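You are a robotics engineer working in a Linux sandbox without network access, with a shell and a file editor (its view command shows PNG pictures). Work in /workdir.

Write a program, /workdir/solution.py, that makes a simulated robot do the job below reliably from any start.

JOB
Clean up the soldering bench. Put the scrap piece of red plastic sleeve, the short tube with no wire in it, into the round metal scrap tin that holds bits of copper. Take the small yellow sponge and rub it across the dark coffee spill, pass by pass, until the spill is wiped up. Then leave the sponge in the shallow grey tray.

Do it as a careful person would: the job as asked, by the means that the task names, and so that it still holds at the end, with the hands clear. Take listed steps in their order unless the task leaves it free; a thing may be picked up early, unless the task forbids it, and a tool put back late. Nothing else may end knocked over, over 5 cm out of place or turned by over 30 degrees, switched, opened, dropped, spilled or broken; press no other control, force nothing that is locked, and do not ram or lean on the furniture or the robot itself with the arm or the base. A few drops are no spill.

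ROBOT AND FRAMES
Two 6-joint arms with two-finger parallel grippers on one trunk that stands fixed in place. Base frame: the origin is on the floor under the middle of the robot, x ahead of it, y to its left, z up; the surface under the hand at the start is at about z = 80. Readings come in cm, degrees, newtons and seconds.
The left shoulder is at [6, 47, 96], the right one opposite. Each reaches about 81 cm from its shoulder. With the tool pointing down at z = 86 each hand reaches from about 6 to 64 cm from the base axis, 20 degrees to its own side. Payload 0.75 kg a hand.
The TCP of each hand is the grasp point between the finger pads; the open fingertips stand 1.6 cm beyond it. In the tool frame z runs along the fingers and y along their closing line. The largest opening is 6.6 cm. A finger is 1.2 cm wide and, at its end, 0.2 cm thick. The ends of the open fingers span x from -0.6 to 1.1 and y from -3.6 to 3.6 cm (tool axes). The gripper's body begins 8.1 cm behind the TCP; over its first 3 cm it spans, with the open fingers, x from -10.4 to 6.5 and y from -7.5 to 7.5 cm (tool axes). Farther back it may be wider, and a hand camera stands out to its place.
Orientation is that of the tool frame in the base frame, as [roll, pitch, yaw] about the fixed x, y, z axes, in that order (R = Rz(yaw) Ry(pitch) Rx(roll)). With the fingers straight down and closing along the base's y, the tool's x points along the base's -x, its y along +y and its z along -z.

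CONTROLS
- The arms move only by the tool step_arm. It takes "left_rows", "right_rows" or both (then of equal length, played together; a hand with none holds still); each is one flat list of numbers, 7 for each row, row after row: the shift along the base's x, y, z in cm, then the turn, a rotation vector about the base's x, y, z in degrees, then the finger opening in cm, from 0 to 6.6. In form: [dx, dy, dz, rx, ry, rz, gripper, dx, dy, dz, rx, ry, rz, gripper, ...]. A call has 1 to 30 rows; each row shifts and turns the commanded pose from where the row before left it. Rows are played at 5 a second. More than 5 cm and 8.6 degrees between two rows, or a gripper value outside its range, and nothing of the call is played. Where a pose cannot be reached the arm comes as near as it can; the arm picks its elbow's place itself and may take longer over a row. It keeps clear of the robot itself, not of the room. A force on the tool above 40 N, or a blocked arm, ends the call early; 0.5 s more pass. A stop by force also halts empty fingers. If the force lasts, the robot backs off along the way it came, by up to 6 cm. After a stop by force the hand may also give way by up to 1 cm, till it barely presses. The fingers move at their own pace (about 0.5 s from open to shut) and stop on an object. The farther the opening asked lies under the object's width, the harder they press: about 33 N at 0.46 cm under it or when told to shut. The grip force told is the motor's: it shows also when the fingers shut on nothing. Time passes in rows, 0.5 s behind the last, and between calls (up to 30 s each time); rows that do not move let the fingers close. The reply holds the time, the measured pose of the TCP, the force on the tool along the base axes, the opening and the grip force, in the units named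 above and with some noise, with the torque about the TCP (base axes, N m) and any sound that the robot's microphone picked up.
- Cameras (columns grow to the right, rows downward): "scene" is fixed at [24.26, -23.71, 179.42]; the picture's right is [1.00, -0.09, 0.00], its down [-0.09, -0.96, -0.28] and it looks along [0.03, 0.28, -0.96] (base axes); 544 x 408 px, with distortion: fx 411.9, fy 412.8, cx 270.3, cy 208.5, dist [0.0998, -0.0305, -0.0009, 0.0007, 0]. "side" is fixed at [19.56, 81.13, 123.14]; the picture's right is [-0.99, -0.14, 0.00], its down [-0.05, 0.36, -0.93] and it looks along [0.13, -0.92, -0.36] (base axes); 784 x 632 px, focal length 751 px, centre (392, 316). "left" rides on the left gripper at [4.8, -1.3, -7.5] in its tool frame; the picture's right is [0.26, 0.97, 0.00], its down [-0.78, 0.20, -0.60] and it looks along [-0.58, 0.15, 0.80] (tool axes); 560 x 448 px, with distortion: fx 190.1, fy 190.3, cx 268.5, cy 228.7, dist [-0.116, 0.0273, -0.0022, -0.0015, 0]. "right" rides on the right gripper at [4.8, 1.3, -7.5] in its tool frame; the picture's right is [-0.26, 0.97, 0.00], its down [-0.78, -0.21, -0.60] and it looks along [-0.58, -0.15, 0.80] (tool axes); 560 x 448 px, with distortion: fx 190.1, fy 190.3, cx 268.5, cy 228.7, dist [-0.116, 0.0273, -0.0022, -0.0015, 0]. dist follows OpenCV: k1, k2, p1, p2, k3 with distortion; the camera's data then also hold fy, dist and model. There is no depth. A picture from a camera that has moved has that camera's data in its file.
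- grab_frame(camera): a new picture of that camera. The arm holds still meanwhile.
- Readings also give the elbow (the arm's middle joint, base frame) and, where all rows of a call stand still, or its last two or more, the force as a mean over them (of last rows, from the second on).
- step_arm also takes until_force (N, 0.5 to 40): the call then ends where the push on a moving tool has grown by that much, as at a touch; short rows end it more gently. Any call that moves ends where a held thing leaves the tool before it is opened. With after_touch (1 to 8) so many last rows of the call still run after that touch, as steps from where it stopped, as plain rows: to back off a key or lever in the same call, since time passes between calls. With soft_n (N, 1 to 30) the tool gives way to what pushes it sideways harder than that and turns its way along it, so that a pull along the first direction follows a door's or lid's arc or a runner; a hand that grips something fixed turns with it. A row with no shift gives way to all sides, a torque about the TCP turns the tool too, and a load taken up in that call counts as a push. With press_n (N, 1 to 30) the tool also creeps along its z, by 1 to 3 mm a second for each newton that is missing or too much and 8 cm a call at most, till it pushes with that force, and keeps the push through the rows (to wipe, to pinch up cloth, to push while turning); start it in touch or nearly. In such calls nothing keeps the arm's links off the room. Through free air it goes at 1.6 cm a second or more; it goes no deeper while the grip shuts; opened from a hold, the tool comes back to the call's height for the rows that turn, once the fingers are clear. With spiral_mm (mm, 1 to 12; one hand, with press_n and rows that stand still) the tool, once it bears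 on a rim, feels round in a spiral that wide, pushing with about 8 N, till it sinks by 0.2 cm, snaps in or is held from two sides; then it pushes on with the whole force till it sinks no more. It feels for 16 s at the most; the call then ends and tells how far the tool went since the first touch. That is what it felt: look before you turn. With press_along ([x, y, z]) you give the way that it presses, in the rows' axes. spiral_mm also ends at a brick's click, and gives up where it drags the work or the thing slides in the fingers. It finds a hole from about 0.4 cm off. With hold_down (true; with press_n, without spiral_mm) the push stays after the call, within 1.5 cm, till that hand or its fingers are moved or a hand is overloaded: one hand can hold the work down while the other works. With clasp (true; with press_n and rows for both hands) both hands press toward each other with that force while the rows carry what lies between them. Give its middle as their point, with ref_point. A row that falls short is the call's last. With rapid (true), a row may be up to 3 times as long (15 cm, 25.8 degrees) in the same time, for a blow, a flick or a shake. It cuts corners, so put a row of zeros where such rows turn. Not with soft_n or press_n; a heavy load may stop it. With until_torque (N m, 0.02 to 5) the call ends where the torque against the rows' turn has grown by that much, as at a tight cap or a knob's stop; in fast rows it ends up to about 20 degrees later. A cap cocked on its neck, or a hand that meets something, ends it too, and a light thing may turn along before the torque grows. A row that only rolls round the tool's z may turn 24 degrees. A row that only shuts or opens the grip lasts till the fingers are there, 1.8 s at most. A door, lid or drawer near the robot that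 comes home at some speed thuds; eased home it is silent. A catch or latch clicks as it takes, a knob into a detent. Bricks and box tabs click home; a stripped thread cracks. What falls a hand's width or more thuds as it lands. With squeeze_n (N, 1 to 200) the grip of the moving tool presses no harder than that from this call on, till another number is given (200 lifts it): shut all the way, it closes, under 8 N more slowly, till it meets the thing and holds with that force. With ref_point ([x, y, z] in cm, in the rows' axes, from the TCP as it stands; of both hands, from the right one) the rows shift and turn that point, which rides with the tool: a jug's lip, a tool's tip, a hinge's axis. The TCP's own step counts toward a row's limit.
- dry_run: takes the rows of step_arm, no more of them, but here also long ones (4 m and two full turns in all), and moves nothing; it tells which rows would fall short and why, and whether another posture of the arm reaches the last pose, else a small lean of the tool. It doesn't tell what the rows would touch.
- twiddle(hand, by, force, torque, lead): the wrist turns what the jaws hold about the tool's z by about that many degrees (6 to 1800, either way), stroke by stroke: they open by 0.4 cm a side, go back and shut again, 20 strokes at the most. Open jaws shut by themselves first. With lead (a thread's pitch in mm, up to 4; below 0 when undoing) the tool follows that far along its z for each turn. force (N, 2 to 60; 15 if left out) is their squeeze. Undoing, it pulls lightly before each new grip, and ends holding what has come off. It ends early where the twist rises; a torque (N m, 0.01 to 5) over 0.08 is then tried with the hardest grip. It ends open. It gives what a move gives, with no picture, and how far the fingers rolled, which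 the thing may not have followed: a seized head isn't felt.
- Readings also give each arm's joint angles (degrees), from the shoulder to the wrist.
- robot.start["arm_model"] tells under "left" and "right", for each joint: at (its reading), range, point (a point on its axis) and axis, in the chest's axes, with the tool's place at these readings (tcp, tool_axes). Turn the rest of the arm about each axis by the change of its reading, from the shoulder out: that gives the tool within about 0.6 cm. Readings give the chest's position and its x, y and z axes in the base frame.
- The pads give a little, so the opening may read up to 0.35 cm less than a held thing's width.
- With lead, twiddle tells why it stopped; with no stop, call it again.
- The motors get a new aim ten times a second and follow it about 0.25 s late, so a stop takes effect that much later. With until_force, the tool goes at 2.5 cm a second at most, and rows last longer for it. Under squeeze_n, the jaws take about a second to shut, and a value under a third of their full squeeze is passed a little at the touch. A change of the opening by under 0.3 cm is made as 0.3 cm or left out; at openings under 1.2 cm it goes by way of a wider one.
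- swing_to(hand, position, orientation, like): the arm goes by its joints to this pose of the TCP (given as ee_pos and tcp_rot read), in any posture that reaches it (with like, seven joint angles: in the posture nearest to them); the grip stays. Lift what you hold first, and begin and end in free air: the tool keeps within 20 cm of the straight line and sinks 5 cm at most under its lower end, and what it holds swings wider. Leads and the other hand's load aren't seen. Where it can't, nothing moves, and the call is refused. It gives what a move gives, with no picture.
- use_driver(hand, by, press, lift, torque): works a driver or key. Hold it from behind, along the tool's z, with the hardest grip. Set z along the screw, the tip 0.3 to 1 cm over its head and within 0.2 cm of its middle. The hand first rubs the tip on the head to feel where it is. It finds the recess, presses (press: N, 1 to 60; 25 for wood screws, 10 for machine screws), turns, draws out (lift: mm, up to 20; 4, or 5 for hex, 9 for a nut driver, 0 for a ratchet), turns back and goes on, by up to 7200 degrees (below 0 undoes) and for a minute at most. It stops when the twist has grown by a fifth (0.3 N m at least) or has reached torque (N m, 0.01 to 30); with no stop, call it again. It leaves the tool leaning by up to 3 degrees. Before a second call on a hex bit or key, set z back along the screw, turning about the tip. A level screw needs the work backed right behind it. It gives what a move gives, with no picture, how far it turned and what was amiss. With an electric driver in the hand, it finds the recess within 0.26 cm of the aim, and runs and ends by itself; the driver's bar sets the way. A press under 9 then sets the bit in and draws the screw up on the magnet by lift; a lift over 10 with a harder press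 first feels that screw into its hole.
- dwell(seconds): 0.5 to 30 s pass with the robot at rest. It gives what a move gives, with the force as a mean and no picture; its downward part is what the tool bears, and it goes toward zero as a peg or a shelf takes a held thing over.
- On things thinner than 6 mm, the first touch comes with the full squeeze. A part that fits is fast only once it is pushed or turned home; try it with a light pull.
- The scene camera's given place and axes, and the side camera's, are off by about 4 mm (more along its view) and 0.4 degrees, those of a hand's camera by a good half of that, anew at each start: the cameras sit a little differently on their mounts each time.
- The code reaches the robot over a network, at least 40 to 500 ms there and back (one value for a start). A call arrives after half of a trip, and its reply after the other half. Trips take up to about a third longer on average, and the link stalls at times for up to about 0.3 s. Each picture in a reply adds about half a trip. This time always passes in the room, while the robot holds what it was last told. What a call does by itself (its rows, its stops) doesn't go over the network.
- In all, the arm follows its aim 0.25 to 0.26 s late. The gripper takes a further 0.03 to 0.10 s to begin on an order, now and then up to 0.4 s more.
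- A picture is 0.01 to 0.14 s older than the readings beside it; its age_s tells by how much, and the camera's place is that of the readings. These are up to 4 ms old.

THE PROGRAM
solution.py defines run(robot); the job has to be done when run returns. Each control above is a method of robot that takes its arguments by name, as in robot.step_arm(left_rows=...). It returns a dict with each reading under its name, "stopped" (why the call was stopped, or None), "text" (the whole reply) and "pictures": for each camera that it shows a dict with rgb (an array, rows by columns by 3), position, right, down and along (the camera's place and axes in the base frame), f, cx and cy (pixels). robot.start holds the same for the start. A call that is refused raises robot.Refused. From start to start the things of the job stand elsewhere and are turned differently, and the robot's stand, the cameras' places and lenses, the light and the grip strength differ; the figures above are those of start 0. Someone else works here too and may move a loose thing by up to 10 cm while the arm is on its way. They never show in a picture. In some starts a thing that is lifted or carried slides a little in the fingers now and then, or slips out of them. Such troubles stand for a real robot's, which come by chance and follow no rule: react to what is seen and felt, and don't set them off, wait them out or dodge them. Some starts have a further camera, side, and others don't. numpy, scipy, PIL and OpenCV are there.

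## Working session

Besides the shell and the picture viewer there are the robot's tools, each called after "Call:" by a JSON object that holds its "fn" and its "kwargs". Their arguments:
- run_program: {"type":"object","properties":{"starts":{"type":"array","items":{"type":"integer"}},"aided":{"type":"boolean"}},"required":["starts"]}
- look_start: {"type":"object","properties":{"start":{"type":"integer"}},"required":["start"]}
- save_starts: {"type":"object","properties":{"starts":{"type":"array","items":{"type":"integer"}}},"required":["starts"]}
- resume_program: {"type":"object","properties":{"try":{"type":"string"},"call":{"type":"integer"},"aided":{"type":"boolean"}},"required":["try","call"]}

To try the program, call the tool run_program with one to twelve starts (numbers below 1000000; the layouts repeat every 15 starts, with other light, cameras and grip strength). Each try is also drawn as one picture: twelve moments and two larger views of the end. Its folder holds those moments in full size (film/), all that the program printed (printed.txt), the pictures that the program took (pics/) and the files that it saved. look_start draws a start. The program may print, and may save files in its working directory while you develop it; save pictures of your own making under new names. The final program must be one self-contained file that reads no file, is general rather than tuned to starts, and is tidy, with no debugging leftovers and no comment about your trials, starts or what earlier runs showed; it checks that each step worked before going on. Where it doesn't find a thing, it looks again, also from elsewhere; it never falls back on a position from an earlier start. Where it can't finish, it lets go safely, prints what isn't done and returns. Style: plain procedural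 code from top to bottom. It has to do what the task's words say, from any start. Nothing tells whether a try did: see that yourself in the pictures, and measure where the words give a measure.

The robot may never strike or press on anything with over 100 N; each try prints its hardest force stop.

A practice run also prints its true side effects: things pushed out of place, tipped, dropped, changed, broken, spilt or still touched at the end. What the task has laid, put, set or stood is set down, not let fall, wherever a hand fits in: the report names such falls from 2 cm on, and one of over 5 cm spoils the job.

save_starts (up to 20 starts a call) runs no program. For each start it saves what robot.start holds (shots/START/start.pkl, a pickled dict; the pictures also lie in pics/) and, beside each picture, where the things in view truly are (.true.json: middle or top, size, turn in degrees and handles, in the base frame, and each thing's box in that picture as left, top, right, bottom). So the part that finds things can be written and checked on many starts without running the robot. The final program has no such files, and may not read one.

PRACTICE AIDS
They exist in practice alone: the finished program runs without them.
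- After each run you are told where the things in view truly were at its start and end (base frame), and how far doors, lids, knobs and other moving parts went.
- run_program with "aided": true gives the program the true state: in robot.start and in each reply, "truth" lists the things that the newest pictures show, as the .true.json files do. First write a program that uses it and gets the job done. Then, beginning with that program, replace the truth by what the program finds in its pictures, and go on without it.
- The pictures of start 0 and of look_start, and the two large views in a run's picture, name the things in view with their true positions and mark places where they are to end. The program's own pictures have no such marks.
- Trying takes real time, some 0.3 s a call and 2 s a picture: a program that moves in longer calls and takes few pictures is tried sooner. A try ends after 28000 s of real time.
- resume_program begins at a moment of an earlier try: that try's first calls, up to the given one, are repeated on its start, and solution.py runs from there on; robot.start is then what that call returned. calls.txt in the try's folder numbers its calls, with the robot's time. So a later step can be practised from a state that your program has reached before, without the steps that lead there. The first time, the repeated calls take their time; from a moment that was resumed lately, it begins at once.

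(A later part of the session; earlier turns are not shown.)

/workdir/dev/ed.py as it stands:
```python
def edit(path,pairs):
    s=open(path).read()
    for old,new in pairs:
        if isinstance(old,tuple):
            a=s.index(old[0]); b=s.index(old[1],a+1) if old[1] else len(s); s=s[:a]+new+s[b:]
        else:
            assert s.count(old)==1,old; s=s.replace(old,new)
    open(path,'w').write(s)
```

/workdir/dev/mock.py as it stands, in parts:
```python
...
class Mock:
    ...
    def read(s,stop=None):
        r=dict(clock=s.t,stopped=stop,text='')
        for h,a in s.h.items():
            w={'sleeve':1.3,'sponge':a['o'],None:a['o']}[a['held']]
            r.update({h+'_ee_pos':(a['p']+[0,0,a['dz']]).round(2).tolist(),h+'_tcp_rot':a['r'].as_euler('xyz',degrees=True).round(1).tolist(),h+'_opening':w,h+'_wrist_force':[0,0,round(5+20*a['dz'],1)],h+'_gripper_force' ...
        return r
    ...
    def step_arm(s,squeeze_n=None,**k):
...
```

```bash
cd /workdir && wc -l dev/p*.py solution.py && cat dev/p1_head.py dev/p2_see.py
```

```text
   22 dev/p1_head.py
  178 dev/p2_see.py
  220 dev/p3_move.py
  290 dev/p4_job.py
  756 solution.py
 1466 total
"""Clean the soldering bench: sleeve into the scrap tin, wipe the spill, sponge into the tray.

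Lengths are in cm and angles in degrees, in the base frame. A hand's place is the
point between its fingertips.
"""
import cv2
import numpy as np
from scipy.spatial.transform import Rotation

BENCH_Z = 80.0
BENCH_AREA = ((16.0, 70.0), (-56.0, 56.0))
SLEEVE_LENGTH, SLEEVE_WIDTH = 6.0, 1.4
SPONGE_LENGTH, SPONGE_WIDTH, SPONGE_HEIGHT = 5.7, 4.3, 1.8
TIN_RADIUS, TIN_RIM_Z = 4.5, 85.0
TRAY_LENGTH, TRAY_WIDTH, TRAY_RIM_Z = 19.0, 13.0, 84.0

SHOULDERS = {"left": np.array([6.0, 47.0, 96.0]), "right": np.array([6.0, -47.0, 96.0])}
PARKING = {"left": (25.0, 52.0, 106.0), "right": (25.0, -52.0, 106.0)}
TCP_TO_TIPS, WRIST_TO_TIPS, WRIST_REACH = 1.6, 21.6, 56.5
FULL_OPENING = 6.6
TRAVEL_Z, CARRY_Z = 95.0, 88.0
TRIES, RUBBING_ROUNDS = 6, 7


# ---------------------------------------------------------------- seeing

def unit(angle):
    return np.array([np.cos(np.radians(angle)), np.sin(np.radians(angle))])


def wrap(angle, period):
    return (angle + period / 2) % period - period / 2


def around(centre, half):
    return (centre[0] - half, centre[0] + half), (centre[1] - half, centre[1] + half)


def top_view(picture, area, z, cell=0.1):
    """Redraw a picture as the level z looks from above, and sort its cells by colour."""
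    x, y = np.meshgrid(np.arange(*area[0], cell), np.arange(*area[1], cell), indexing="ij")
    rays = np.stack([x, y, np.full_like(x, z)], -1) - picture["position"]
    depth = rays @ picture["along"]
    a = rays @ picture["right"] / np.maximum(depth, 0.1)
    b = rays @ picture["down"] / np.maximum(depth, 0.1)
    k1, k2, p1, p2, k3 = picture.get("dist", np.zeros(5))
    r2 = a * a + b * b
    gain = 1 + r2 * (k1 + r2 * (k2 + r2 * k3))
    u = picture["cx"] + picture["f"] * (a * gain + 2 * p1 * a * b + p2 * (r2 + 2 * a * a))
    v = picture["cy"] + picture.get("fy", picture["f"]) * (b * gain + p1 * (r2 + 2 * b * b) + 2 * p2 * a * b)
    rows, columns = picture["rgb"].shape[:2]
    steep = np.hypot(rays[..., 0], rays[..., 1]) < -1.3 * rays[..., 2]
    seen = steep & (depth > 0.1) & (r2 < 4) & (u >= 0) & (u <= columns - 1) & (v >= 0) & (v <= rows - 1)
    clear = seen & (rays @ picture.get("behind_fingers", picture["along"]) > 0)
    smooth = cv2.GaussianBlur(picture["rgb"].astype(np.float32), (0, 0), 0.6)
    rgb = cv2.remap(smooth, np.where(seen, u, -9).astype(np.float32),
                    np.where(seen, v, -9).astype(np.float32), cv2.INTER_LINEAR)
    hue, saturation, value = cv2.split(cv2.cvtColor(rgb, cv2.COLOR_RGB2HSV))
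    bench = seen & (hue > 95) & (hue < 178) & (saturation > 0.15) & (value > 12)
    light = float(np.median(value[bench])) if bench.any() else 90.0
    return {
        "xy": np.stack([x, y], -1), "cell": cell, "rgb": rgb, "clear": clear, "bench": bench,
        "red": ((hue < 9) | (hue > 345)) & (saturation > 0.5) & (value > 0.3 * light),
        "copper": (hue > 11) & (hue < 28) & (saturation > 0.4) & (value > 0.3 * light),
        "yellow": (hue > 36) & (hue < 68) & (saturation > 0.33) & (value > light),
        "grey": (saturation < 0.22) & (value > 0.55 * light),
        "dark": seen & (value < 0.55 * light),
        "brown": (hue > 5) & (hue < 85) & (saturation > 0.15) & (value < 1.3 * light),
    }


def morph(view, mask, operation, width):
    size = 2 * int(round(width / view["cell"] / 2)) + 1
    disc = cv2.getStructuringElement(cv2.MORPH_ELLIPSE, (size, size))
    return cv2.morphologyEx(mask.astype(np.uint8), operation, disc) > 0


def blobs(view, mask, least_area):
    """The patches of a mask, each with the rectangle that has the same spread."""
    count, labels, stats, _ = cv2.connectedComponentsWithStats(mask.astype(np.uint8))
    found = []
    for label in range(1, count):
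        area = stats[label, cv2.CC_STAT_AREA] * view["cell"] ** 2
        if area < least_area:
            continue
        patch = labels == label
        points = view["xy"][patch]
        spread, axes = np.linalg.eigh(np.cov(points.T))
        width, length = np.sqrt(12 * np.abs(spread))
        border = morph(view, patch, cv2.MORPH_DILATE, 1.8) & ~morph(view, patch, cv2.MORPH_DILATE, 0.8)
        found.append({"centre": points.mean(0), "angle": np.degrees(np.arctan2(axes[1, 1], axes[0, 1])),
                      "length": length, "width": width, "area": area, "patch": patch, "points": points,
                      "free": view["bench"][border].mean() if border.any() else 0.0})
    return found


def share_within(mask, weights):
    """For every cell, the share of a shape round it that a mask fills."""
    return cv2.filter2D(mask.astype(np.float32), -1, (weights / weights.sum()).astype(np.float32),
                        borderType=cv2.BORDER_CONSTANT)


def outline_scores(view, distance):
    """For every cell, how much more bench is seen just outside an outline round it than just inside.

    The outline is given by the distance from it, which is below 0 within it.
    """
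    outer, inner = (np.clip(side * distance / 0.1, 0, 1) * (np.abs(distance) < 0.5) for side in (1, -1))
    signs = np.where(view["clear"], view["bench"] - 0.5, 0)
    return share_within(signs, outer) - share_within(signs, inner)


def kernel_grid(view, half):
    steps = np.arange(-round(half / view["cell"]), round(half / view["cell"]) + 1) * view["cell"]
    return np.stack(np.meshgrid(steps, steps, indexing="ij"), -1)


def find_sleeve(picture, area):
    """The short thick red tube; the red leads are longer and half as thick."""
    view = top_view(picture, area, BENCH_Z + SLEEVE_WIDTH / 2)
    tubes = [b for b in blobs(view, morph(view, view["red"], cv2.MORPH_OPEN, 0.4), 4.0)
             if 4.6 < b["length"] < 8.0 and 1.05 < b["width"] < 2.4]
    return min(tubes, key=lambda b: abs(b["length"] - SLEEVE_LENGTH) - b["free"], default=None)


def find_sponge(picture, area):
    view = top_view(picture, area, BENCH_Z + 0.75 * SPONGE_HEIGHT)
    pads = [b for b in blobs(view, morph(view, view["yellow"], cv2.MORPH_OPEN, 1.4), 9.0)
            if 4.5 < b["length"] < 8.5 and b["width"] < 7.0 and b["area"] > 0.88 * b["length"] * b["width"]]
    sponge = min(pads, key=lambda b: abs(b["area"] - SPONGE_LENGTH * SPONGE_WIDTH), default=None)
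    if sponge:
        _, (first, second), angle = cv2.minAreaRect(sponge["points"].astype(np.float32))
        sponge["angle"] = angle if first > second else angle + 90
    return sponge


def find_tin(picture, area):
    """The round rim that has copper inside it."""
    view = top_view(picture, area, TIN_RIM_Z)
    radius = np.linalg.norm(kernel_grid(view, TIN_RADIUS + 1.2), axis=-1)
    inside = radius < TIN_RADIUS - 0.5
    likely = (share_within(view["copper"] | view["red"], inside) > 0.008) \
        & (share_within(view["bench"] | view["yellow"], inside) < 0.15)
    scores = np.max([outline_scores(view, radius - r) for r in TIN_RADIUS + np.arange(-0.4, 0.45, 0.1)], 0)
    best = np.unravel_index(np.argmax(scores * likely), scores.shape)
    if not likely[best] or scores[best] < 0.3:
        return None
    centre = view["xy"][best]
    red = view["red"] & (np.linalg.norm(view["xy"] - centre, axis=-1) < TIN_RADIUS)
    return {"centre": centre, "score": scores[best], "red_area": red.sum() * view["cell"] ** 2}


def find_tray(picture, area, angles=range(0, 180, 3)):
    """The grey rectangle of the tray's size, lying along one of the angles."""
    view = top_view(picture, area, TRAY_RIM_Z, cell=0.2)
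    view["clear"] &= ~morph(view, view["yellow"], cv2.MORPH_DILATE, 1.2)
    grid = kernel_grid(view, 0.5 * np.hypot(TRAY_LENGTH, TRAY_WIDTH) + 1.5)
    tray = {"score": 0.22}
    for angle in angles:
        distance = np.maximum(np.abs(grid @ unit(angle)) - TRAY_LENGTH / 2,
                              np.abs(grid @ unit(angle + 90)) - TRAY_WIDTH / 2)
        grey, bench, shown = (share_within(view[kind] & view["clear"], distance < -0.5)
                              for kind in ("grey", "bench", "clear"))
        likely = (shown > 0.15) & (grey > 0.3 * shown) & (bench < 0.08 * shown)
        scores = likely * np.max([outline_scores(view, distance - extra) for extra in (-0.3, 0.0, 0.3)], 0)
        best = np.unravel_index(np.argmax(scores), scores.shape)
        if scores[best] > tray["score"]:
            tray = {"centre": view["xy"][best], "angle": angle, "score": scores[best]}
    return tray if "centre" in tray else None


def find_spill(picture, area):
    """The largest dark brown patch that lies in the open on the bench."""
    view = top_view(picture, area, BENCH_Z)
    wet = morph(view, (view["dark"] & ~view["bench"]) | view["brown"], cv2.MORPH_OPEN, 0.4)
    wet = morph(view, morph(view, wet, cv2.MORPH_CLOSE, 0.8), cv2.MORPH_OPEN, 1.2)
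    stains = [b for b in blobs(view, wet, 8.0)
              if b["length"] < 18 and b["free"] > 0.7 and view["brown"][b["patch"]].mean() > 0.5
              and view["dark"][b["patch"]].mean() > 0.3 and view["copper"][b["patch"]].mean() < 0.1]
    return max(stains, key=lambda b: b["area"], default=None)


def spill_remains(picture, spill):
    """The points round a spill that are browner than the bench, or None if its place is hidden."""
    view = top_view(picture, around(spill["centre"], spill["length"] / 2 + 6), BENCH_Z)
    was_wet = np.zeros_like(view["bench"])
    cells = np.round((spill["points"] - view["xy"][0, 0]) / view["cell"]).astype(int)
    was_wet[tuple(np.clip(cells, 0, np.array(was_wet.shape) - 1).T)] = True
    visible = view["clear"] & ~morph(view, view["yellow"], cv2.MORPH_DILATE, 2.0)
    visible = morph(view, visible, cv2.MORPH_ERODE, 0.6)
    bench = visible & view["bench"]
    if visible[morph(view, was_wet, cv2.MORPH_DILATE, 2.0)].mean() < 0.95 or bench.mean() < 0.15:
        return None
    logs = np.log(cv2.GaussianBlur(view["rgb"], (0, 0), 1.5) + 2)
    tint = logs[..., 0] - logs[..., 2]
    place = (view["xy"] - spill["centre"]) / 10
    trend = np.dstack([np.ones_like(tint), place, place ** 2, place.prod(-1)])
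    tint = tint - trend @ np.linalg.lstsq(trend[bench], tint[bench], rcond=None)[0]
    stained = visible & morph(view, was_wet, cv2.MORPH_DILATE, 5.0) & (tint > 0.12)
    return view["xy"][morph(view, stained, cv2.MORPH_OPEN, 0.2)]
```

```bash
cd /workdir && cat dev/p3_move.py
```

```text
# ---------------------------------------------------------------- moving

def about_z(angle):
    return Rotation.from_euler("z", angle, degrees=True)


def bearing(hand, place):
    return np.degrees(np.arctan2(place[1] - SHOULDERS[hand][1], place[0] - SHOULDERS[hand][0]))


def tcp(bot, hand):
    return np.subtract(bot["readings"][hand + "_ee_pos"], [0, 0, bot["height_error"][hand]])


def arm_swing(bot, hand):
    return about_z(bearing(hand, tcp(bot, hand)))


def misreading(bot, hand):
    """The turn from a hand's attitude as it is read to its true one, which swings round with the arm."""
    return Rotation.from_rotvec(arm_swing(bot, hand).apply(bot["tilt_error"][hand]))


def learn_tilt(bot, hand, drift):
    """Correct the hand's attitude by how far a resting thing seems to drift for each cm of height."""
    bot["tilt_error"][hand] += arm_swing(bot, hand).inv().apply([-drift[1], drift[0], 0])


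def tips(bot, hand):
    """The measured place and attitude of a hand."""
    as_read = Rotation.from_euler("xyz", bot["readings"][hand + "_tcp_rot"], degrees=True)
    attitude = misreading(bot, hand) * as_read
    return tcp(bot, hand) + attitude.apply([0, 0, TCP_TO_TIPS]), attitude


def height(bot, hand):
    return tips(bot, hand)[0][2]


def pointing(yaw, pitch=0.0):
    """Fingers down and closing across the direction yaw, with the tips leaning that way by pitch."""
    return Rotation.from_euler("xyz", [180, pitch, 180 + yaw], degrees=True)


def lean_to_reach(hand, place, attitude):
    """The least outward lean that keeps the elbow bent at a place, and the attitude with it."""
    axis = np.append(unit(bearing(hand, place) - 90), 0)
    for lean in range(60):
        leaning = Rotation.from_rotvec(lean * axis, degrees=True) * attitude
        if np.linalg.norm(place - leaning.apply([0, 0, WRIST_TO_TIPS]) - SHOULDERS[hand]) < WRIST_REACH:
            break
    return lean, leaning


def upward_force(bot, hand):
    return bot["readings"][hand + "_wrist_force"][2]


def gripping(bot, hand):
    return bot["readings"][hand + "_gripper_force"] > 0.8 and bot["readings"][hand + "_opening"] > 0.5


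def shift(bot, hand, by, turn=(0, 0, 0), pace=1.0, rest=0, **options):
    """Shift and turn the TCP at pace cm a row, then rest for some rows.

    False if the hand is blocked or has lost its load. A stop for a lost load that the
    fingers still feel only cuts the move short.
    """
    count = int(np.ceil(max(np.linalg.norm(by) / pace, np.linalg.norm(turn) / 6.0)))
    motion = [np.append(by, turn) / count for _ in range(count)] + [np.zeros(6)] * rest
    for first in range(0, len(motion), 30):
        rows = [float(n) for row in motion[first:first + 30] for n in (*row, bot["opening"][hand])]
        bot["readings"] = bot["robot"].step_arm(**{hand + "_rows": rows}, **options)
        if bot["readings"]["stopped"]:
            return "left the tool" in bot["readings"]["stopped"] and gripping(bot, hand)
    return True


def steer(bot, hand, place, attitude, pace=1.0, gain=1.0):
    """One move from the measured pose toward a pose; gain damps all of it but the height."""
    now, facing = tips(bot, hand)
    wanted = lean_to_reach(hand, place, attitude)[1]
    by = place - now - (wanted.apply([0, 0, TCP_TO_TIPS]) - facing.apply([0, 0, TCP_TO_TIPS]))
    turn = (wanted * facing.inv()).as_rotvec(degrees=True)
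    return shift(bot, hand, by * [gain, gain, 1], turn * gain, pace)


def grip(bot, hand, opening, rest=3, **options):
    bot["opening"][hand] = opening
    shift(bot, hand, np.zeros(3), rest=rest, **options)


def rise(bot, hand, z):
    """Go straight up to at least the height z."""
    start, attitude = tips(bot, hand)
    for _ in range(5):
        if height(bot, hand) > z - 0.4:
            break
        steer(bot, hand, np.array([*start[:2], z + 0.4]), attitude, pace=1.5, gain=0.7)


def glide(bot, hand, place, attitude, pace):
    """Go straight to a place, correcting till the hand is near it. False if it was stopped."""
    for _ in range(4):
        if not steer(bot, hand, place, attitude, pace):
            return False
        if np.linalg.norm(place - tips(bot, hand)[0]) < 1.3:
            break
    return True


def travel(bot, hand, place, attitude, pace=3.0):
    """Go up first, then across to a place; a wide turn goes by way of the wrist's middle."""
    rise(bot, hand, min(place[2], TRAVEL_Z))
    here, facing = tips(bot, hand)
    if (attitude * facing.inv()).magnitude() > np.radians(120):
        steer(bot, hand, here, pointing(bearing(hand, here)), pace)
    return glide(bot, hand, np.array(place, float), attitude, pace)


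def lower(bot, hand, centre, z, attitude):
    """Come down to the height z while centring on a point. False if something is in the way."""
    stalled = 0.0
    while stalled < 4.0 and upward_force(bot, hand) < 25:
        before = height(bot, hand)
        if before < z + 0.15:
            return True
        drop = before - z if before - z < 1.3 else min(0.6 * (before - z), 4.0)
        if not steer(bot, hand, np.array([*centre, before - drop]), attitude, gain=0.7):
            return False
        stalled = max(stalled + drop - (before - height(bot, hand)), 0.0)
    return False


def feel_down(bot, hand, lowest):
    """Go on down in small steps till the hand stalls against a rising force; return its height."""
    heights, pushes = [height(bot, hand)], []
    while heights[-1] > lowest and shift(bot, hand, [0, 0, -0.2]):
        heights.append(height(bot, hand))
        pushes.append(upward_force(bot, hand))
        borne = len(heights) > 3 and heights[-3] - heights[-1] < 0.17 and pushes[-1] > np.median(pushes[:-2]) + 3
        if borne or len(heights) > 5 and heights[-5] - heights[-1] < 0.17:
            shift(bot, hand, [0, 0, 0.8])
            break
    return heights[-1]


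def touch_bench(bot, hand):
    """Feel for the bench with the fingertips, and correct the hand's height by it."""
    error = bot["height_error"][hand] + feel_down(bot, hand, BENCH_Z - 2.5) - BENCH_Z
    bot["height_error"][hand] = np.clip(error, -2.0, 2.0)


def park(bot, hand):
    if np.linalg.norm(tips(bot, hand)[0] - PARKING[hand]) > 4:
        travel(bot, hand, PARKING[hand], pointing(0))


def nearest_hand(*places):
    return min(SHOULDERS, key=lambda h: max(np.linalg.norm(p - SHOULDERS[h][:2]) for p in places))


# ---------------------------------------------------------------- looking

def turned(picture, turn, pivot):
    """A picture with its camera turned about a point."""
    axes = {axis: turn.apply(picture[axis]) for axis in ("right", "down", "along")}
    return {**picture, **axes, "position": pivot + turn.apply(np.subtract(picture["position"], pivot))}


def photograph(bot, camera):
    """A new picture; that of a hand also tells on which side of it the fingers hide nothing."""
    picture = bot["robot"].grab_frame(camera=camera)["pictures"][camera]
    if camera in SHOULDERS:
        picture = turned(picture, misreading(bot, camera), bot["readings"][camera + "_ee_pos"])
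        picture["position"][2] -= bot["height_error"][camera]
        place, attitude = tips(bot, camera)
        edge = place + attitude.apply([0.9, 0, 0]) - picture["position"]
        picture["behind_fingers"] = np.cross(attitude.apply([0, 1, 0]), edge)
    return picture


def overviews(bot):
    """Pictures of the bench: from the scene camera with the arms aside, then from the hands."""
    for hand in SHOULDERS:
        park(bot, hand)
    for _ in range(2):
        yield photograph(bot, "scene")
    for hand, side in (("right", -1), ("left", 1)):
        for x, y in ((36, 36), (36, 20), (36, 4), (50, 8), (50, 24), (50, 40)):
            travel(bot, hand, (x, side * y, 102), pointing(0))
            yield photograph(bot, hand)
        park(bot, hand)


def survey(bot, *finders):
    """What each finder finds on the bench, or None for it."""
    found = [None] * len(finders)
    for picture in overviews(bot):
        found = [thing or finder(picture, BENCH_AREA) for thing, finder in zip(found, finders)]
        if all(found):
            break
    for hand in SHOULDERS:
        park(bot, hand)
    return found


def held_offset(bot, hand, picture, hold):
    """How far ahead of the fingertips the middle of the held thing is, or None if it is gone."""
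    place, attitude = tips(bot, hand)
    view = top_view(turned(picture, level(hold, 0) * attitude.inv(), place), around(place, 7),
                    place[2] - hold["overhang"])
    body = morph(view, view[hold["colour"]], cv2.MORPH_OPEN, 0.6)
    for strip in blobs(view, body & (np.abs(view["xy"][..., 1] - place[1]) < 0.6), 0.5):
        ahead = strip["points"][:, 0] - place[0]
        if ahead.max() > -0.8 and gripping(bot, hand):
            return ahead.min() + hold["length"] / 2
    return None
```

```bash
cd /workdir && cat dev/p4_job.py dev/wrap.py dev/build.sh
```

```text
# ---------------------------------------------------------------- taking things

def grasp_attitude(hand, centre, yaw, least_pitch):
    """Lean about the closing line as far as the reach asks, and sideways only if that is not enough."""
    place = np.array([*centre, BENCH_Z + 1])
    choices = [(pitch, *lean_to_reach(hand, place, pointing(yaw, pitch)))
               for pitch in range(least_pitch, 31)]
    return min(choices, key=lambda choice: choice[0] + 3 * choice[1])[2]


def straddle(bot, hand, finder, thing, least_pitch):
    """Bring the open fingers down on both sides of a thing, looking at it again at each height.

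    Returns the thing as last seen with the hand's yaw and attitude, or None if it was lost.
    """
    for _ in range(3):
        outward = bearing(hand, thing["centre"])
        yaw = outward + wrap(thing["angle"] - outward, 180)
        attitude = grasp_attitude(hand, thing["centre"], yaw, least_pitch)
        if not travel(bot, hand, (*thing["centre"], TRAVEL_Z), attitude):
            return None
        top = height(bot, hand)
        for look, (leeway, clearance) in enumerate(((4.0, 6.8), (2.3, 3.7), (1.0, 2.0))):
            last, thing = thing, finder(photograph(bot, hand), around(thing["centre"], 15))
            if thing is None:
                return None
            twist = wrap(thing["angle"] - yaw, 180)
            if np.linalg.norm(thing["centre"] - last["centre"]) > leeway or abs(twist) > 20:
                break
            if look == 1:
                drift = (last["centre"] - thing["centre"]) / (top - height(bot, hand))
                thing["centre"] = thing["centre"] - drift * (height(bot, hand) - BENCH_Z)
                learn_tilt(bot, hand, drift)
            yaw += twist
            attitude = grasp_attitude(hand, thing["centre"], yaw, least_pitch)
            if not lower(bot, hand, thing["centre"], BENCH_Z + clearance, attitude):
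                return None
        else:
            return thing, yaw, attitude
    return None


def level(hold, yaw):
    """The attitude in which the held thing lies as it lay on the bench, but along yaw."""
    return about_z(yaw) * hold["tilt"]


def carry(bot, hand, hold, centre, z, yaw):
    hold["yaw"] = yaw
    return travel(bot, hand, (*centre, z), level(hold, yaw), pace=2.0)


def let_go(bot, hand, hold):
    grip(bot, hand, hold["release"], squeeze_n=200)
    rise(bot, hand, TRAVEL_Z)


def put_back(bot, hand, hold):
    """Set whatever is still in the hand down where it was taken from."""
    if bot["readings"][hand + "_opening"] > 0.5:
        carry(bot, hand, hold, hold["origin"], CARRY_Z, hold["origin_yaw"])
        if lower(bot, hand, hold["origin"], BENCH_Z + 1.6, level(hold, hold["yaw"])):
            feel_down(bot, hand, BENCH_Z - 0.5)
    let_go(bot, hand, hold)


def new_hold(thing, yaw, attitude, **facts):
    return {"origin": thing["centre"], "origin_yaw": yaw, "yaw": yaw, "tilt": about_z(-yaw) * attitude, **facts}


def take_sleeve(bot, hand, sleeve):
    """Pinch the sleeve off the bench. Returns the hold on it, or None."""
    bot["opening"][hand] = 3.4
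    reached = straddle(bot, hand, find_sleeve, sleeve, least_pitch=0)
    if reached is None:
        return None
    hold = new_hold(*reached, colour="red", length=SLEEVE_LENGTH, overhang=0.0, release=2.3)
    touch_bench(bot, hand)
    grip(bot, hand, 0.0, rest=6, squeeze_n=12)
    if 0.8 < bot["readings"][hand + "_opening"] < 2.0:
        rise(bot, hand, CARRY_Z)
        if gripping(bot, hand):
            return hold
    let_go(bot, hand, hold)
    return None


def take_sponge(bot, hand, sponge):
    """Take the sponge so that it stays flat and stands out below the fingertips."""
    bot["opening"][hand] = FULL_OPENING
    reached = straddle(bot, hand, find_sponge, sponge, least_pitch=15)
    if reached is None:
        return None
    hold = new_hold(*reached, colour="yellow", length=SPONGE_LENGTH, overhang=0.55, release=5.8)
    touch_bench(bot, hand)
    rise(bot, hand, BENCH_Z + 2.0)
    lower(bot, hand, hold["origin"], BENCH_Z + hold["overhang"], level(hold, hold["yaw"]))
    grip(bot, hand, 0.6 * SPONGE_WIDTH, rest=4, squeeze_n=200)
    rise(bot, hand, CARRY_Z)
    if held_offset(bot, hand, photograph(bot, hand), hold) is not None:
        return hold
    let_go(bot, hand, hold)
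    return None


# ---------------------------------------------------------------- the sleeve

def set_in_tin(bot, hand, hold, tin):
    """Carry the sleeve over the tin, centre it by sight and lower it till it rests inside."""
    aim = tin["centre"]
    for _ in range(4):
        if not carry(bot, hand, hold, aim, CARRY_Z + 1.5, bearing(hand, aim)):
            return False
        for next_z in (TIN_RIM_Z + 1.5, BENCH_Z + 2.8):
            picture = photograph(bot, hand)
            offset = held_offset(bot, hand, picture, hold)
            tin = find_tin(picture, around(aim, 16))
            if offset is None or abs(offset) > 1.8 or tin is None:
                return False
            last, aim = aim, tin["centre"] - offset * unit(hold["yaw"])
            if np.linalg.norm(aim - last) > (2.5 if next_z > TIN_RIM_Z else 0.9):
                break
            if not lower(bot, hand, aim, next_z, level(hold, hold["yaw"])):
                break
        else:
            feel_down(bot, hand, BENCH_Z)
            return True
    return False


def scrap_sleeve(bot):
    """Put the sleeve into the tin. True once it is seen to lie there."""
    sleeve, tin = survey(bot, find_sleeve, find_tin)
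    for _ in range(TRIES):
        if not (sleeve and tin):
            break
        hand = nearest_hand(sleeve["centre"], tin["centre"])
        hold = take_sleeve(bot, hand, sleeve)
        if hold and set_in_tin(bot, hand, hold, tin):
            let_go(bot, hand, hold)
        elif hold:
            put_back(bot, hand, hold)
        tin, = survey(bot, find_tin)
        if tin and tin["red_area"] > 2.0:
            return True
        sleeve, = survey(bot, find_sleeve)
    return False


# ---------------------------------------------------------------- the spill and the sponge

def wipe_lanes(points, yaw):
    """The ends of overlapping passes along the closing line that cover the points with a margin."""
    ahead, aside = points @ unit(yaw), points @ unit(yaw + 90)
    half = max(np.ptp(ahead) / 2 - 0.7, 1.0)
    lanes = (ahead.min() + ahead.max()) / 2 + np.linspace(half, -half, 1 + int(np.ceil(half / 1.1)))
    return [[lane * unit(yaw) + end * unit(yaw + 90) for end in (aside.min() - 2.5, aside.max() + 2.5)]
            for lane in lanes]


def wipe_yaw(hand, hold, points, neighbours):
    """The way to hold the sponge that is within reach and keeps the fingers off the neighbours."""
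    def cost(yaw):
        ends = np.concatenate(wipe_lanes(points, yaw))
        lean = max(lean_to_reach(hand, np.array([*end, BENCH_Z]), level(hold, yaw))[0] for end in ends)
        axes = np.array([unit(yaw), unit(yaw + 90)]).T
        low, high = (ends @ axes).min(0) - (3.0, 4.5), (ends @ axes).max(0) + (3.0, 4.5)
        gaps = [np.linalg.norm(np.clip(centre @ axes, low, high) - centre @ axes) - radius
                for centre, radius in neighbours]
        return lean + 10 * max(2.5 - min(gaps, default=9), 0) + abs(yaw - outward) / 30

    outward = bearing(hand, points.mean(0))
    return min(outward + np.arange(-75, 76, 15), key=cost)


def rub(bot, hand, hold, lanes):
    """Press the sponge on the bench and rub it twice to and fro along each lane. True if all were rubbed."""
    attitude = level(hold, hold["yaw"])
    stops = [end for lane in lanes for end in 2 * lane + lane[:1]]
    if not (carry(bot, hand, hold, stops[0], BENCH_Z + 6.5, hold["yaw"])
            and lower(bot, hand, stops[0], BENCH_Z + 1.4, attitude)):
        return False
    bench = feel_down(bot, hand, BENCH_Z - 1.5)
    for stop in stops[1:]:
        for _ in range(5):
            z = np.clip(bench + 0.15, height(bot, hand) - 0.4, height(bot, hand) + 0.1)
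            if not steer(bot, hand, np.array([*stop, z]), attitude):
                return False
            if not bot["readings"]["stopped"]:
                break
    return True


def look_at_spill(bot, hand, spill):
    """Hold the sponge beside the spill and look. Returns the picture and what is left of the spill."""
    outward = bearing(hand, spill["centre"])
    beside = unit(outward + (90 if hand == "left" else -90))
    for back, aside, clearance in ((2.8, 12.4, 15), (5.0, 15.0, 21), (0.0, -18.0, 16)):
        spot = spill["centre"] - back * unit(outward) + aside * beside
        travel(bot, hand, (*spot, BENCH_Z + clearance), pointing(outward, 15), pace=2.0)
        picture = photograph(bot, hand)
        remains = spill_remains(picture, spill)
        if remains is not None:
            break
    return picture, remains


def wipe_spill(bot, hand, hold, spill, neighbours):
    """Look and rub in turn; a bench that looks clean gets one more round against a thin film.

    False if the sponge has to be taken anew.
    """
    for rounds_left_in_this_grip in (3, 2, 1, 0):
        picture, remains = look_at_spill(bot, hand, spill)
        offset = held_offset(bot, hand, picture, hold)
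        clean = remains is not None and len(remains) < 10
        spill["wiped"] = clean and spill["polished"]
        if spill["wiped"] or spill["rounds"] == RUBBING_ROUNDS:
            return offset is not None
        if offset is None or not (clean or rounds_left_in_this_grip):
            return False
        points = spill["points"] if remains is None else np.vstack([spill["points"], remains])
        hold["yaw"] = wipe_yaw(hand, hold, points, neighbours)
        rubbed = rub(bot, hand, hold, wipe_lanes(points - offset * unit(hold["yaw"]), hold["yaw"]))
        spill["polished"] = clean and rubbed
        spill["rounds"] += 1
    return False


def set_in_tray(bot, hand, hold, tray):
    """Carry the sponge over the tray, centre it by sight and lower it till it rests there."""
    for _ in range(3):
        last, outward = tray["centre"], bearing(hand, tray["centre"])
        if not carry(bot, hand, hold, last - 3.5 * unit(outward), TRAY_RIM_Z + 11, outward):
            return False
        picture = photograph(bot, hand)
        offset = held_offset(bot, hand, picture, hold)
        tray = find_tray(picture, around(last, 24), tray["angle"] + np.arange(-18, 19, 3))
        if offset is None or tray is None:
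            return False
        if np.linalg.norm(tray["centre"] - last) < 3.0:
            aim = tray["centre"] - offset * unit(hold["yaw"])
            if lower(bot, hand, aim, TRAY_RIM_Z - 0.5, level(hold, hold["yaw"])):
                floor = feel_down(bot, hand, BENCH_Z + 1.0)
                if floor > BENCH_Z + 1.0:
                    rise(bot, hand, floor + 0.7)  # fingers that open on the floor would drag the tray
                    return True
    return False


def lies_in(tray, thing):
    away = thing["centre"] - tray["centre"]
    return (abs(away @ unit(tray["angle"])) < TRAY_LENGTH / 2 - 2
            and abs(away @ unit(tray["angle"] + 90)) < TRAY_WIDTH / 2 - 2)


def use_sponge(bot):
    """Wipe the spill and leave the sponge in the tray. Returns whether each is seen to be done."""
    spill, sponge, tray, tin = survey(bot, find_spill, find_sponge, find_tray, find_tin)
    if spill is None:
        return False, False
    spill.update(rounds=0, polished=False, wiped=False)
    for _ in range(TRIES):
        if not (sponge and tray):
            break
        hand = nearest_hand(sponge["centre"], spill["centre"], tray["centre"])
        neighbours = [(tray["centre"], TRAY_WIDTH / 2 + 1.5)] + ([(tin["centre"], TIN_RADIUS)] if tin else [])
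        hold = take_sponge(bot, hand, sponge)
        if hold and (spill["wiped"] or wipe_spill(bot, hand, hold, spill, neighbours)) \
                and set_in_tray(bot, hand, hold, tray):
            let_go(bot, hand, hold)
        elif hold:
            put_back(bot, hand, hold)
        sponge, tray = survey(bot, find_sponge, find_tray)
        if sponge and tray and lies_in(tray, sponge):
            return spill["wiped"], True
    return spill["wiped"], False


def run(robot):
    bot = {"robot": robot, "readings": robot.start, "opening": dict.fromkeys(SHOULDERS, FULL_OPENING),
           "tilt_error": {hand: np.zeros(3) for hand in SHOULDERS}, "height_error": dict.fromkeys(SHOULDERS, 0.0)}
    scrapped = scrap_sleeve(bot)
    wiped, stowed = use_sponge(bot)
    for done, step in ((scrapped, "the sleeve is not in the tin"), (wiped, "the spill is not wiped up"),
                       (stowed, "the sponge is not in the tray")):
        if not done:
            print("Not done:", step)


# ======== development wrapper
import pickle as _pk, inspect as _in, traceback as _tb
class _Late(Exception): pass
_LIMIT=620
_LOG=[]; _OUT=open('trace.txt','w')
def _say(*a): print(*a,file=_OUT,flush=True)
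def _stack(): return '>'.join(f.function for f in reversed(_in.stack()[2:]) if f.function in globals() and f.function not in('run','_run','shift') and not f.function.startswith('_'))
class _Spy:
    def __init__(s,r): s.r=r; s.start=r.start; s.Refused=r.Refused; s.n=0; s.last=r.start
    def step_arm(s,**k):
        r=s.r.step_arm(**k); s.n+=1; s.last=r
        h='left' if 'left_rows' in k else 'right'
        d=np.array(k[h+'_rows']).reshape(-1,7)
        p=np.array(r[h+'_ee_pos'])+Rotation.from_euler('xyz',r[h+'_tcp_rot'],degrees=True).apply([0,0,1.6])
        _say(s.n,'t%.0f'%r['clock'],_stack(),h[0],'d',d[:,:3].sum(0).round(2).tolist(),'tip',p.round(2).tolist(),r[h+'_tcp_rot'],'F',r[h+'_wrist_force'],'o',r[h+'_opening'],'g',r[h+'_gripper_force'],r['stopped'] or '', ' '.join(l for l in r['text'].split('\n') if 'sound' in l or 'hear' in l or 'short' in l or 'micro' in l))
        if r['stopped'] and not ('left the tool' in r['stopped'] and r[h+'_gripper_force']>0.8 and 'sponge' in _stack()): print('STOP',s.n,_stack()[-40:],r['stopped'][:70])
        if r['clock']>_LIMIT: raise _Late()
        return r
    def __getattr__(s,a):
        def f(**k):
            r=getattr(s.r,a)(**k); s.n+=1
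            if 'truth' in r:
                _say('     truth',[(t['name'].split()[-1],t['centre'],t.get('yaw'),t.get('tilt')) for t in r['truth'] if t['name'].split()[-1] in('sleeve','tin','sponge','tray')])
            return r
        return f
def _watch(name):
    f=globals()[name]
    def g(*a,**k):
        r=f(*a,**k)
        if name=='photograph':
            b=a[0]; _LOG.append(dict(tag='%d %s'%(b['robot'].n,_stack().replace('scrap_sleeve>','').replace('use_sponge>','')),cam=a[1],pic=r,tilt={k:v.copy() for k,v in b['tilt_error'].items()},dz=dict(b['height_error']),readings={k:v for k,v in b['readings'].items() if k not in('pictures',)}))
            _say(b['robot'].n,'PIC',len(_LOG)-1,a[1])
        elif name=='learn_tilt': _say('    ',name,np.degrees(a[0]['tilt_error'][a[1]]).round(1))
        elif name=='spill_remains': _say('    ',name,None if r is None else len(r))
        elif isinstance(r,dict): _say('    ',name,{k:np.round(v,2).tolist() for k,v in r.items() if k in('centre','angle','length','width','score','red_area','free')})
        else: _say('    ',name,r)
        return r
    globals()[name]=g
for _n in ('photograph','learn_tilt','rub','find_sleeve','find_tin','find_sponge','find_tray','find_spill','spill_remains','held_offset','feel_down','wipe_yaw','set_in_tin','set_in_tray','wipe_spill','scrap_sleeve','use_sponge'): _watch(_n)
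_run=run
def run(robot):
    try: _run(_Spy(robot))
    except _Late: print('DEV TIME LIMIT')
    finally: _pk.dump(_LOG,open('log.pkl','wb'))
cd /workdir
cat dev/p1_head.py dev/p2_see.py dev/p3_move.py dev/p4_job.py > dev/clean.py
if [ "$1" = final ]; then cp dev/clean.py solution.py; else cat dev/clean.py dev/wrap.py $1 > solution.py; fi
python3 -m py_compile solution.py
```

```bash
cd /workdir && cat > /tmp/e1.py <<'EOF'
import sys; sys.path.insert(0,'dev')
from ed import edit
edit('dev/p2_see.py',[('{"centre": centre, "score": scores[best], "red_area"','{"centre": centre, "red_area"')])
edit('dev/p3_move.py',[('''        bot["readings"] = bot["robot"].step_arm(**{hand + "_rows": rows}, **options)
''','''        try:
            bot["readings"] = bot["robot"].step_arm(**{hand + "_rows": rows}, **options)
        except bot["robot"].Refused:
            return False
''')])
s=open('dev/p4_job.py').read().replace('rounds_left_in_this_grip','rounds_before_regrip'); open('dev/p4_job.py','w').write(s)
EOF
python3 /tmp/e1.py && bash dev/build.sh && (time python3 dev/mock.py plain | tail -8)
```

```text
   grasp sleeve aside 0.04 ahead -0.09 true rpy [179.8  -0.2 158.1]
   release sleeve [ 26.4 -28.7  82.3] falls 0.2 t61
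   grasp sponge aside -0.07 ahead -0.05 true rpy [180.   14.9 102.2]
   release sponge [33.  22.8 83. ] falls 0.0 t301
plain end t307 {'sleeve': [26.4, -28.7, 82.1], 'tin': [26.5, -28.6, 80.0], 'sponge': [33.0, 22.8, 83.0], 'tray': [33.0, 23.0, 82.0]} wet max 0.000
real	0m10.584s
user	0m10.759s
sys	0m0.188s
```

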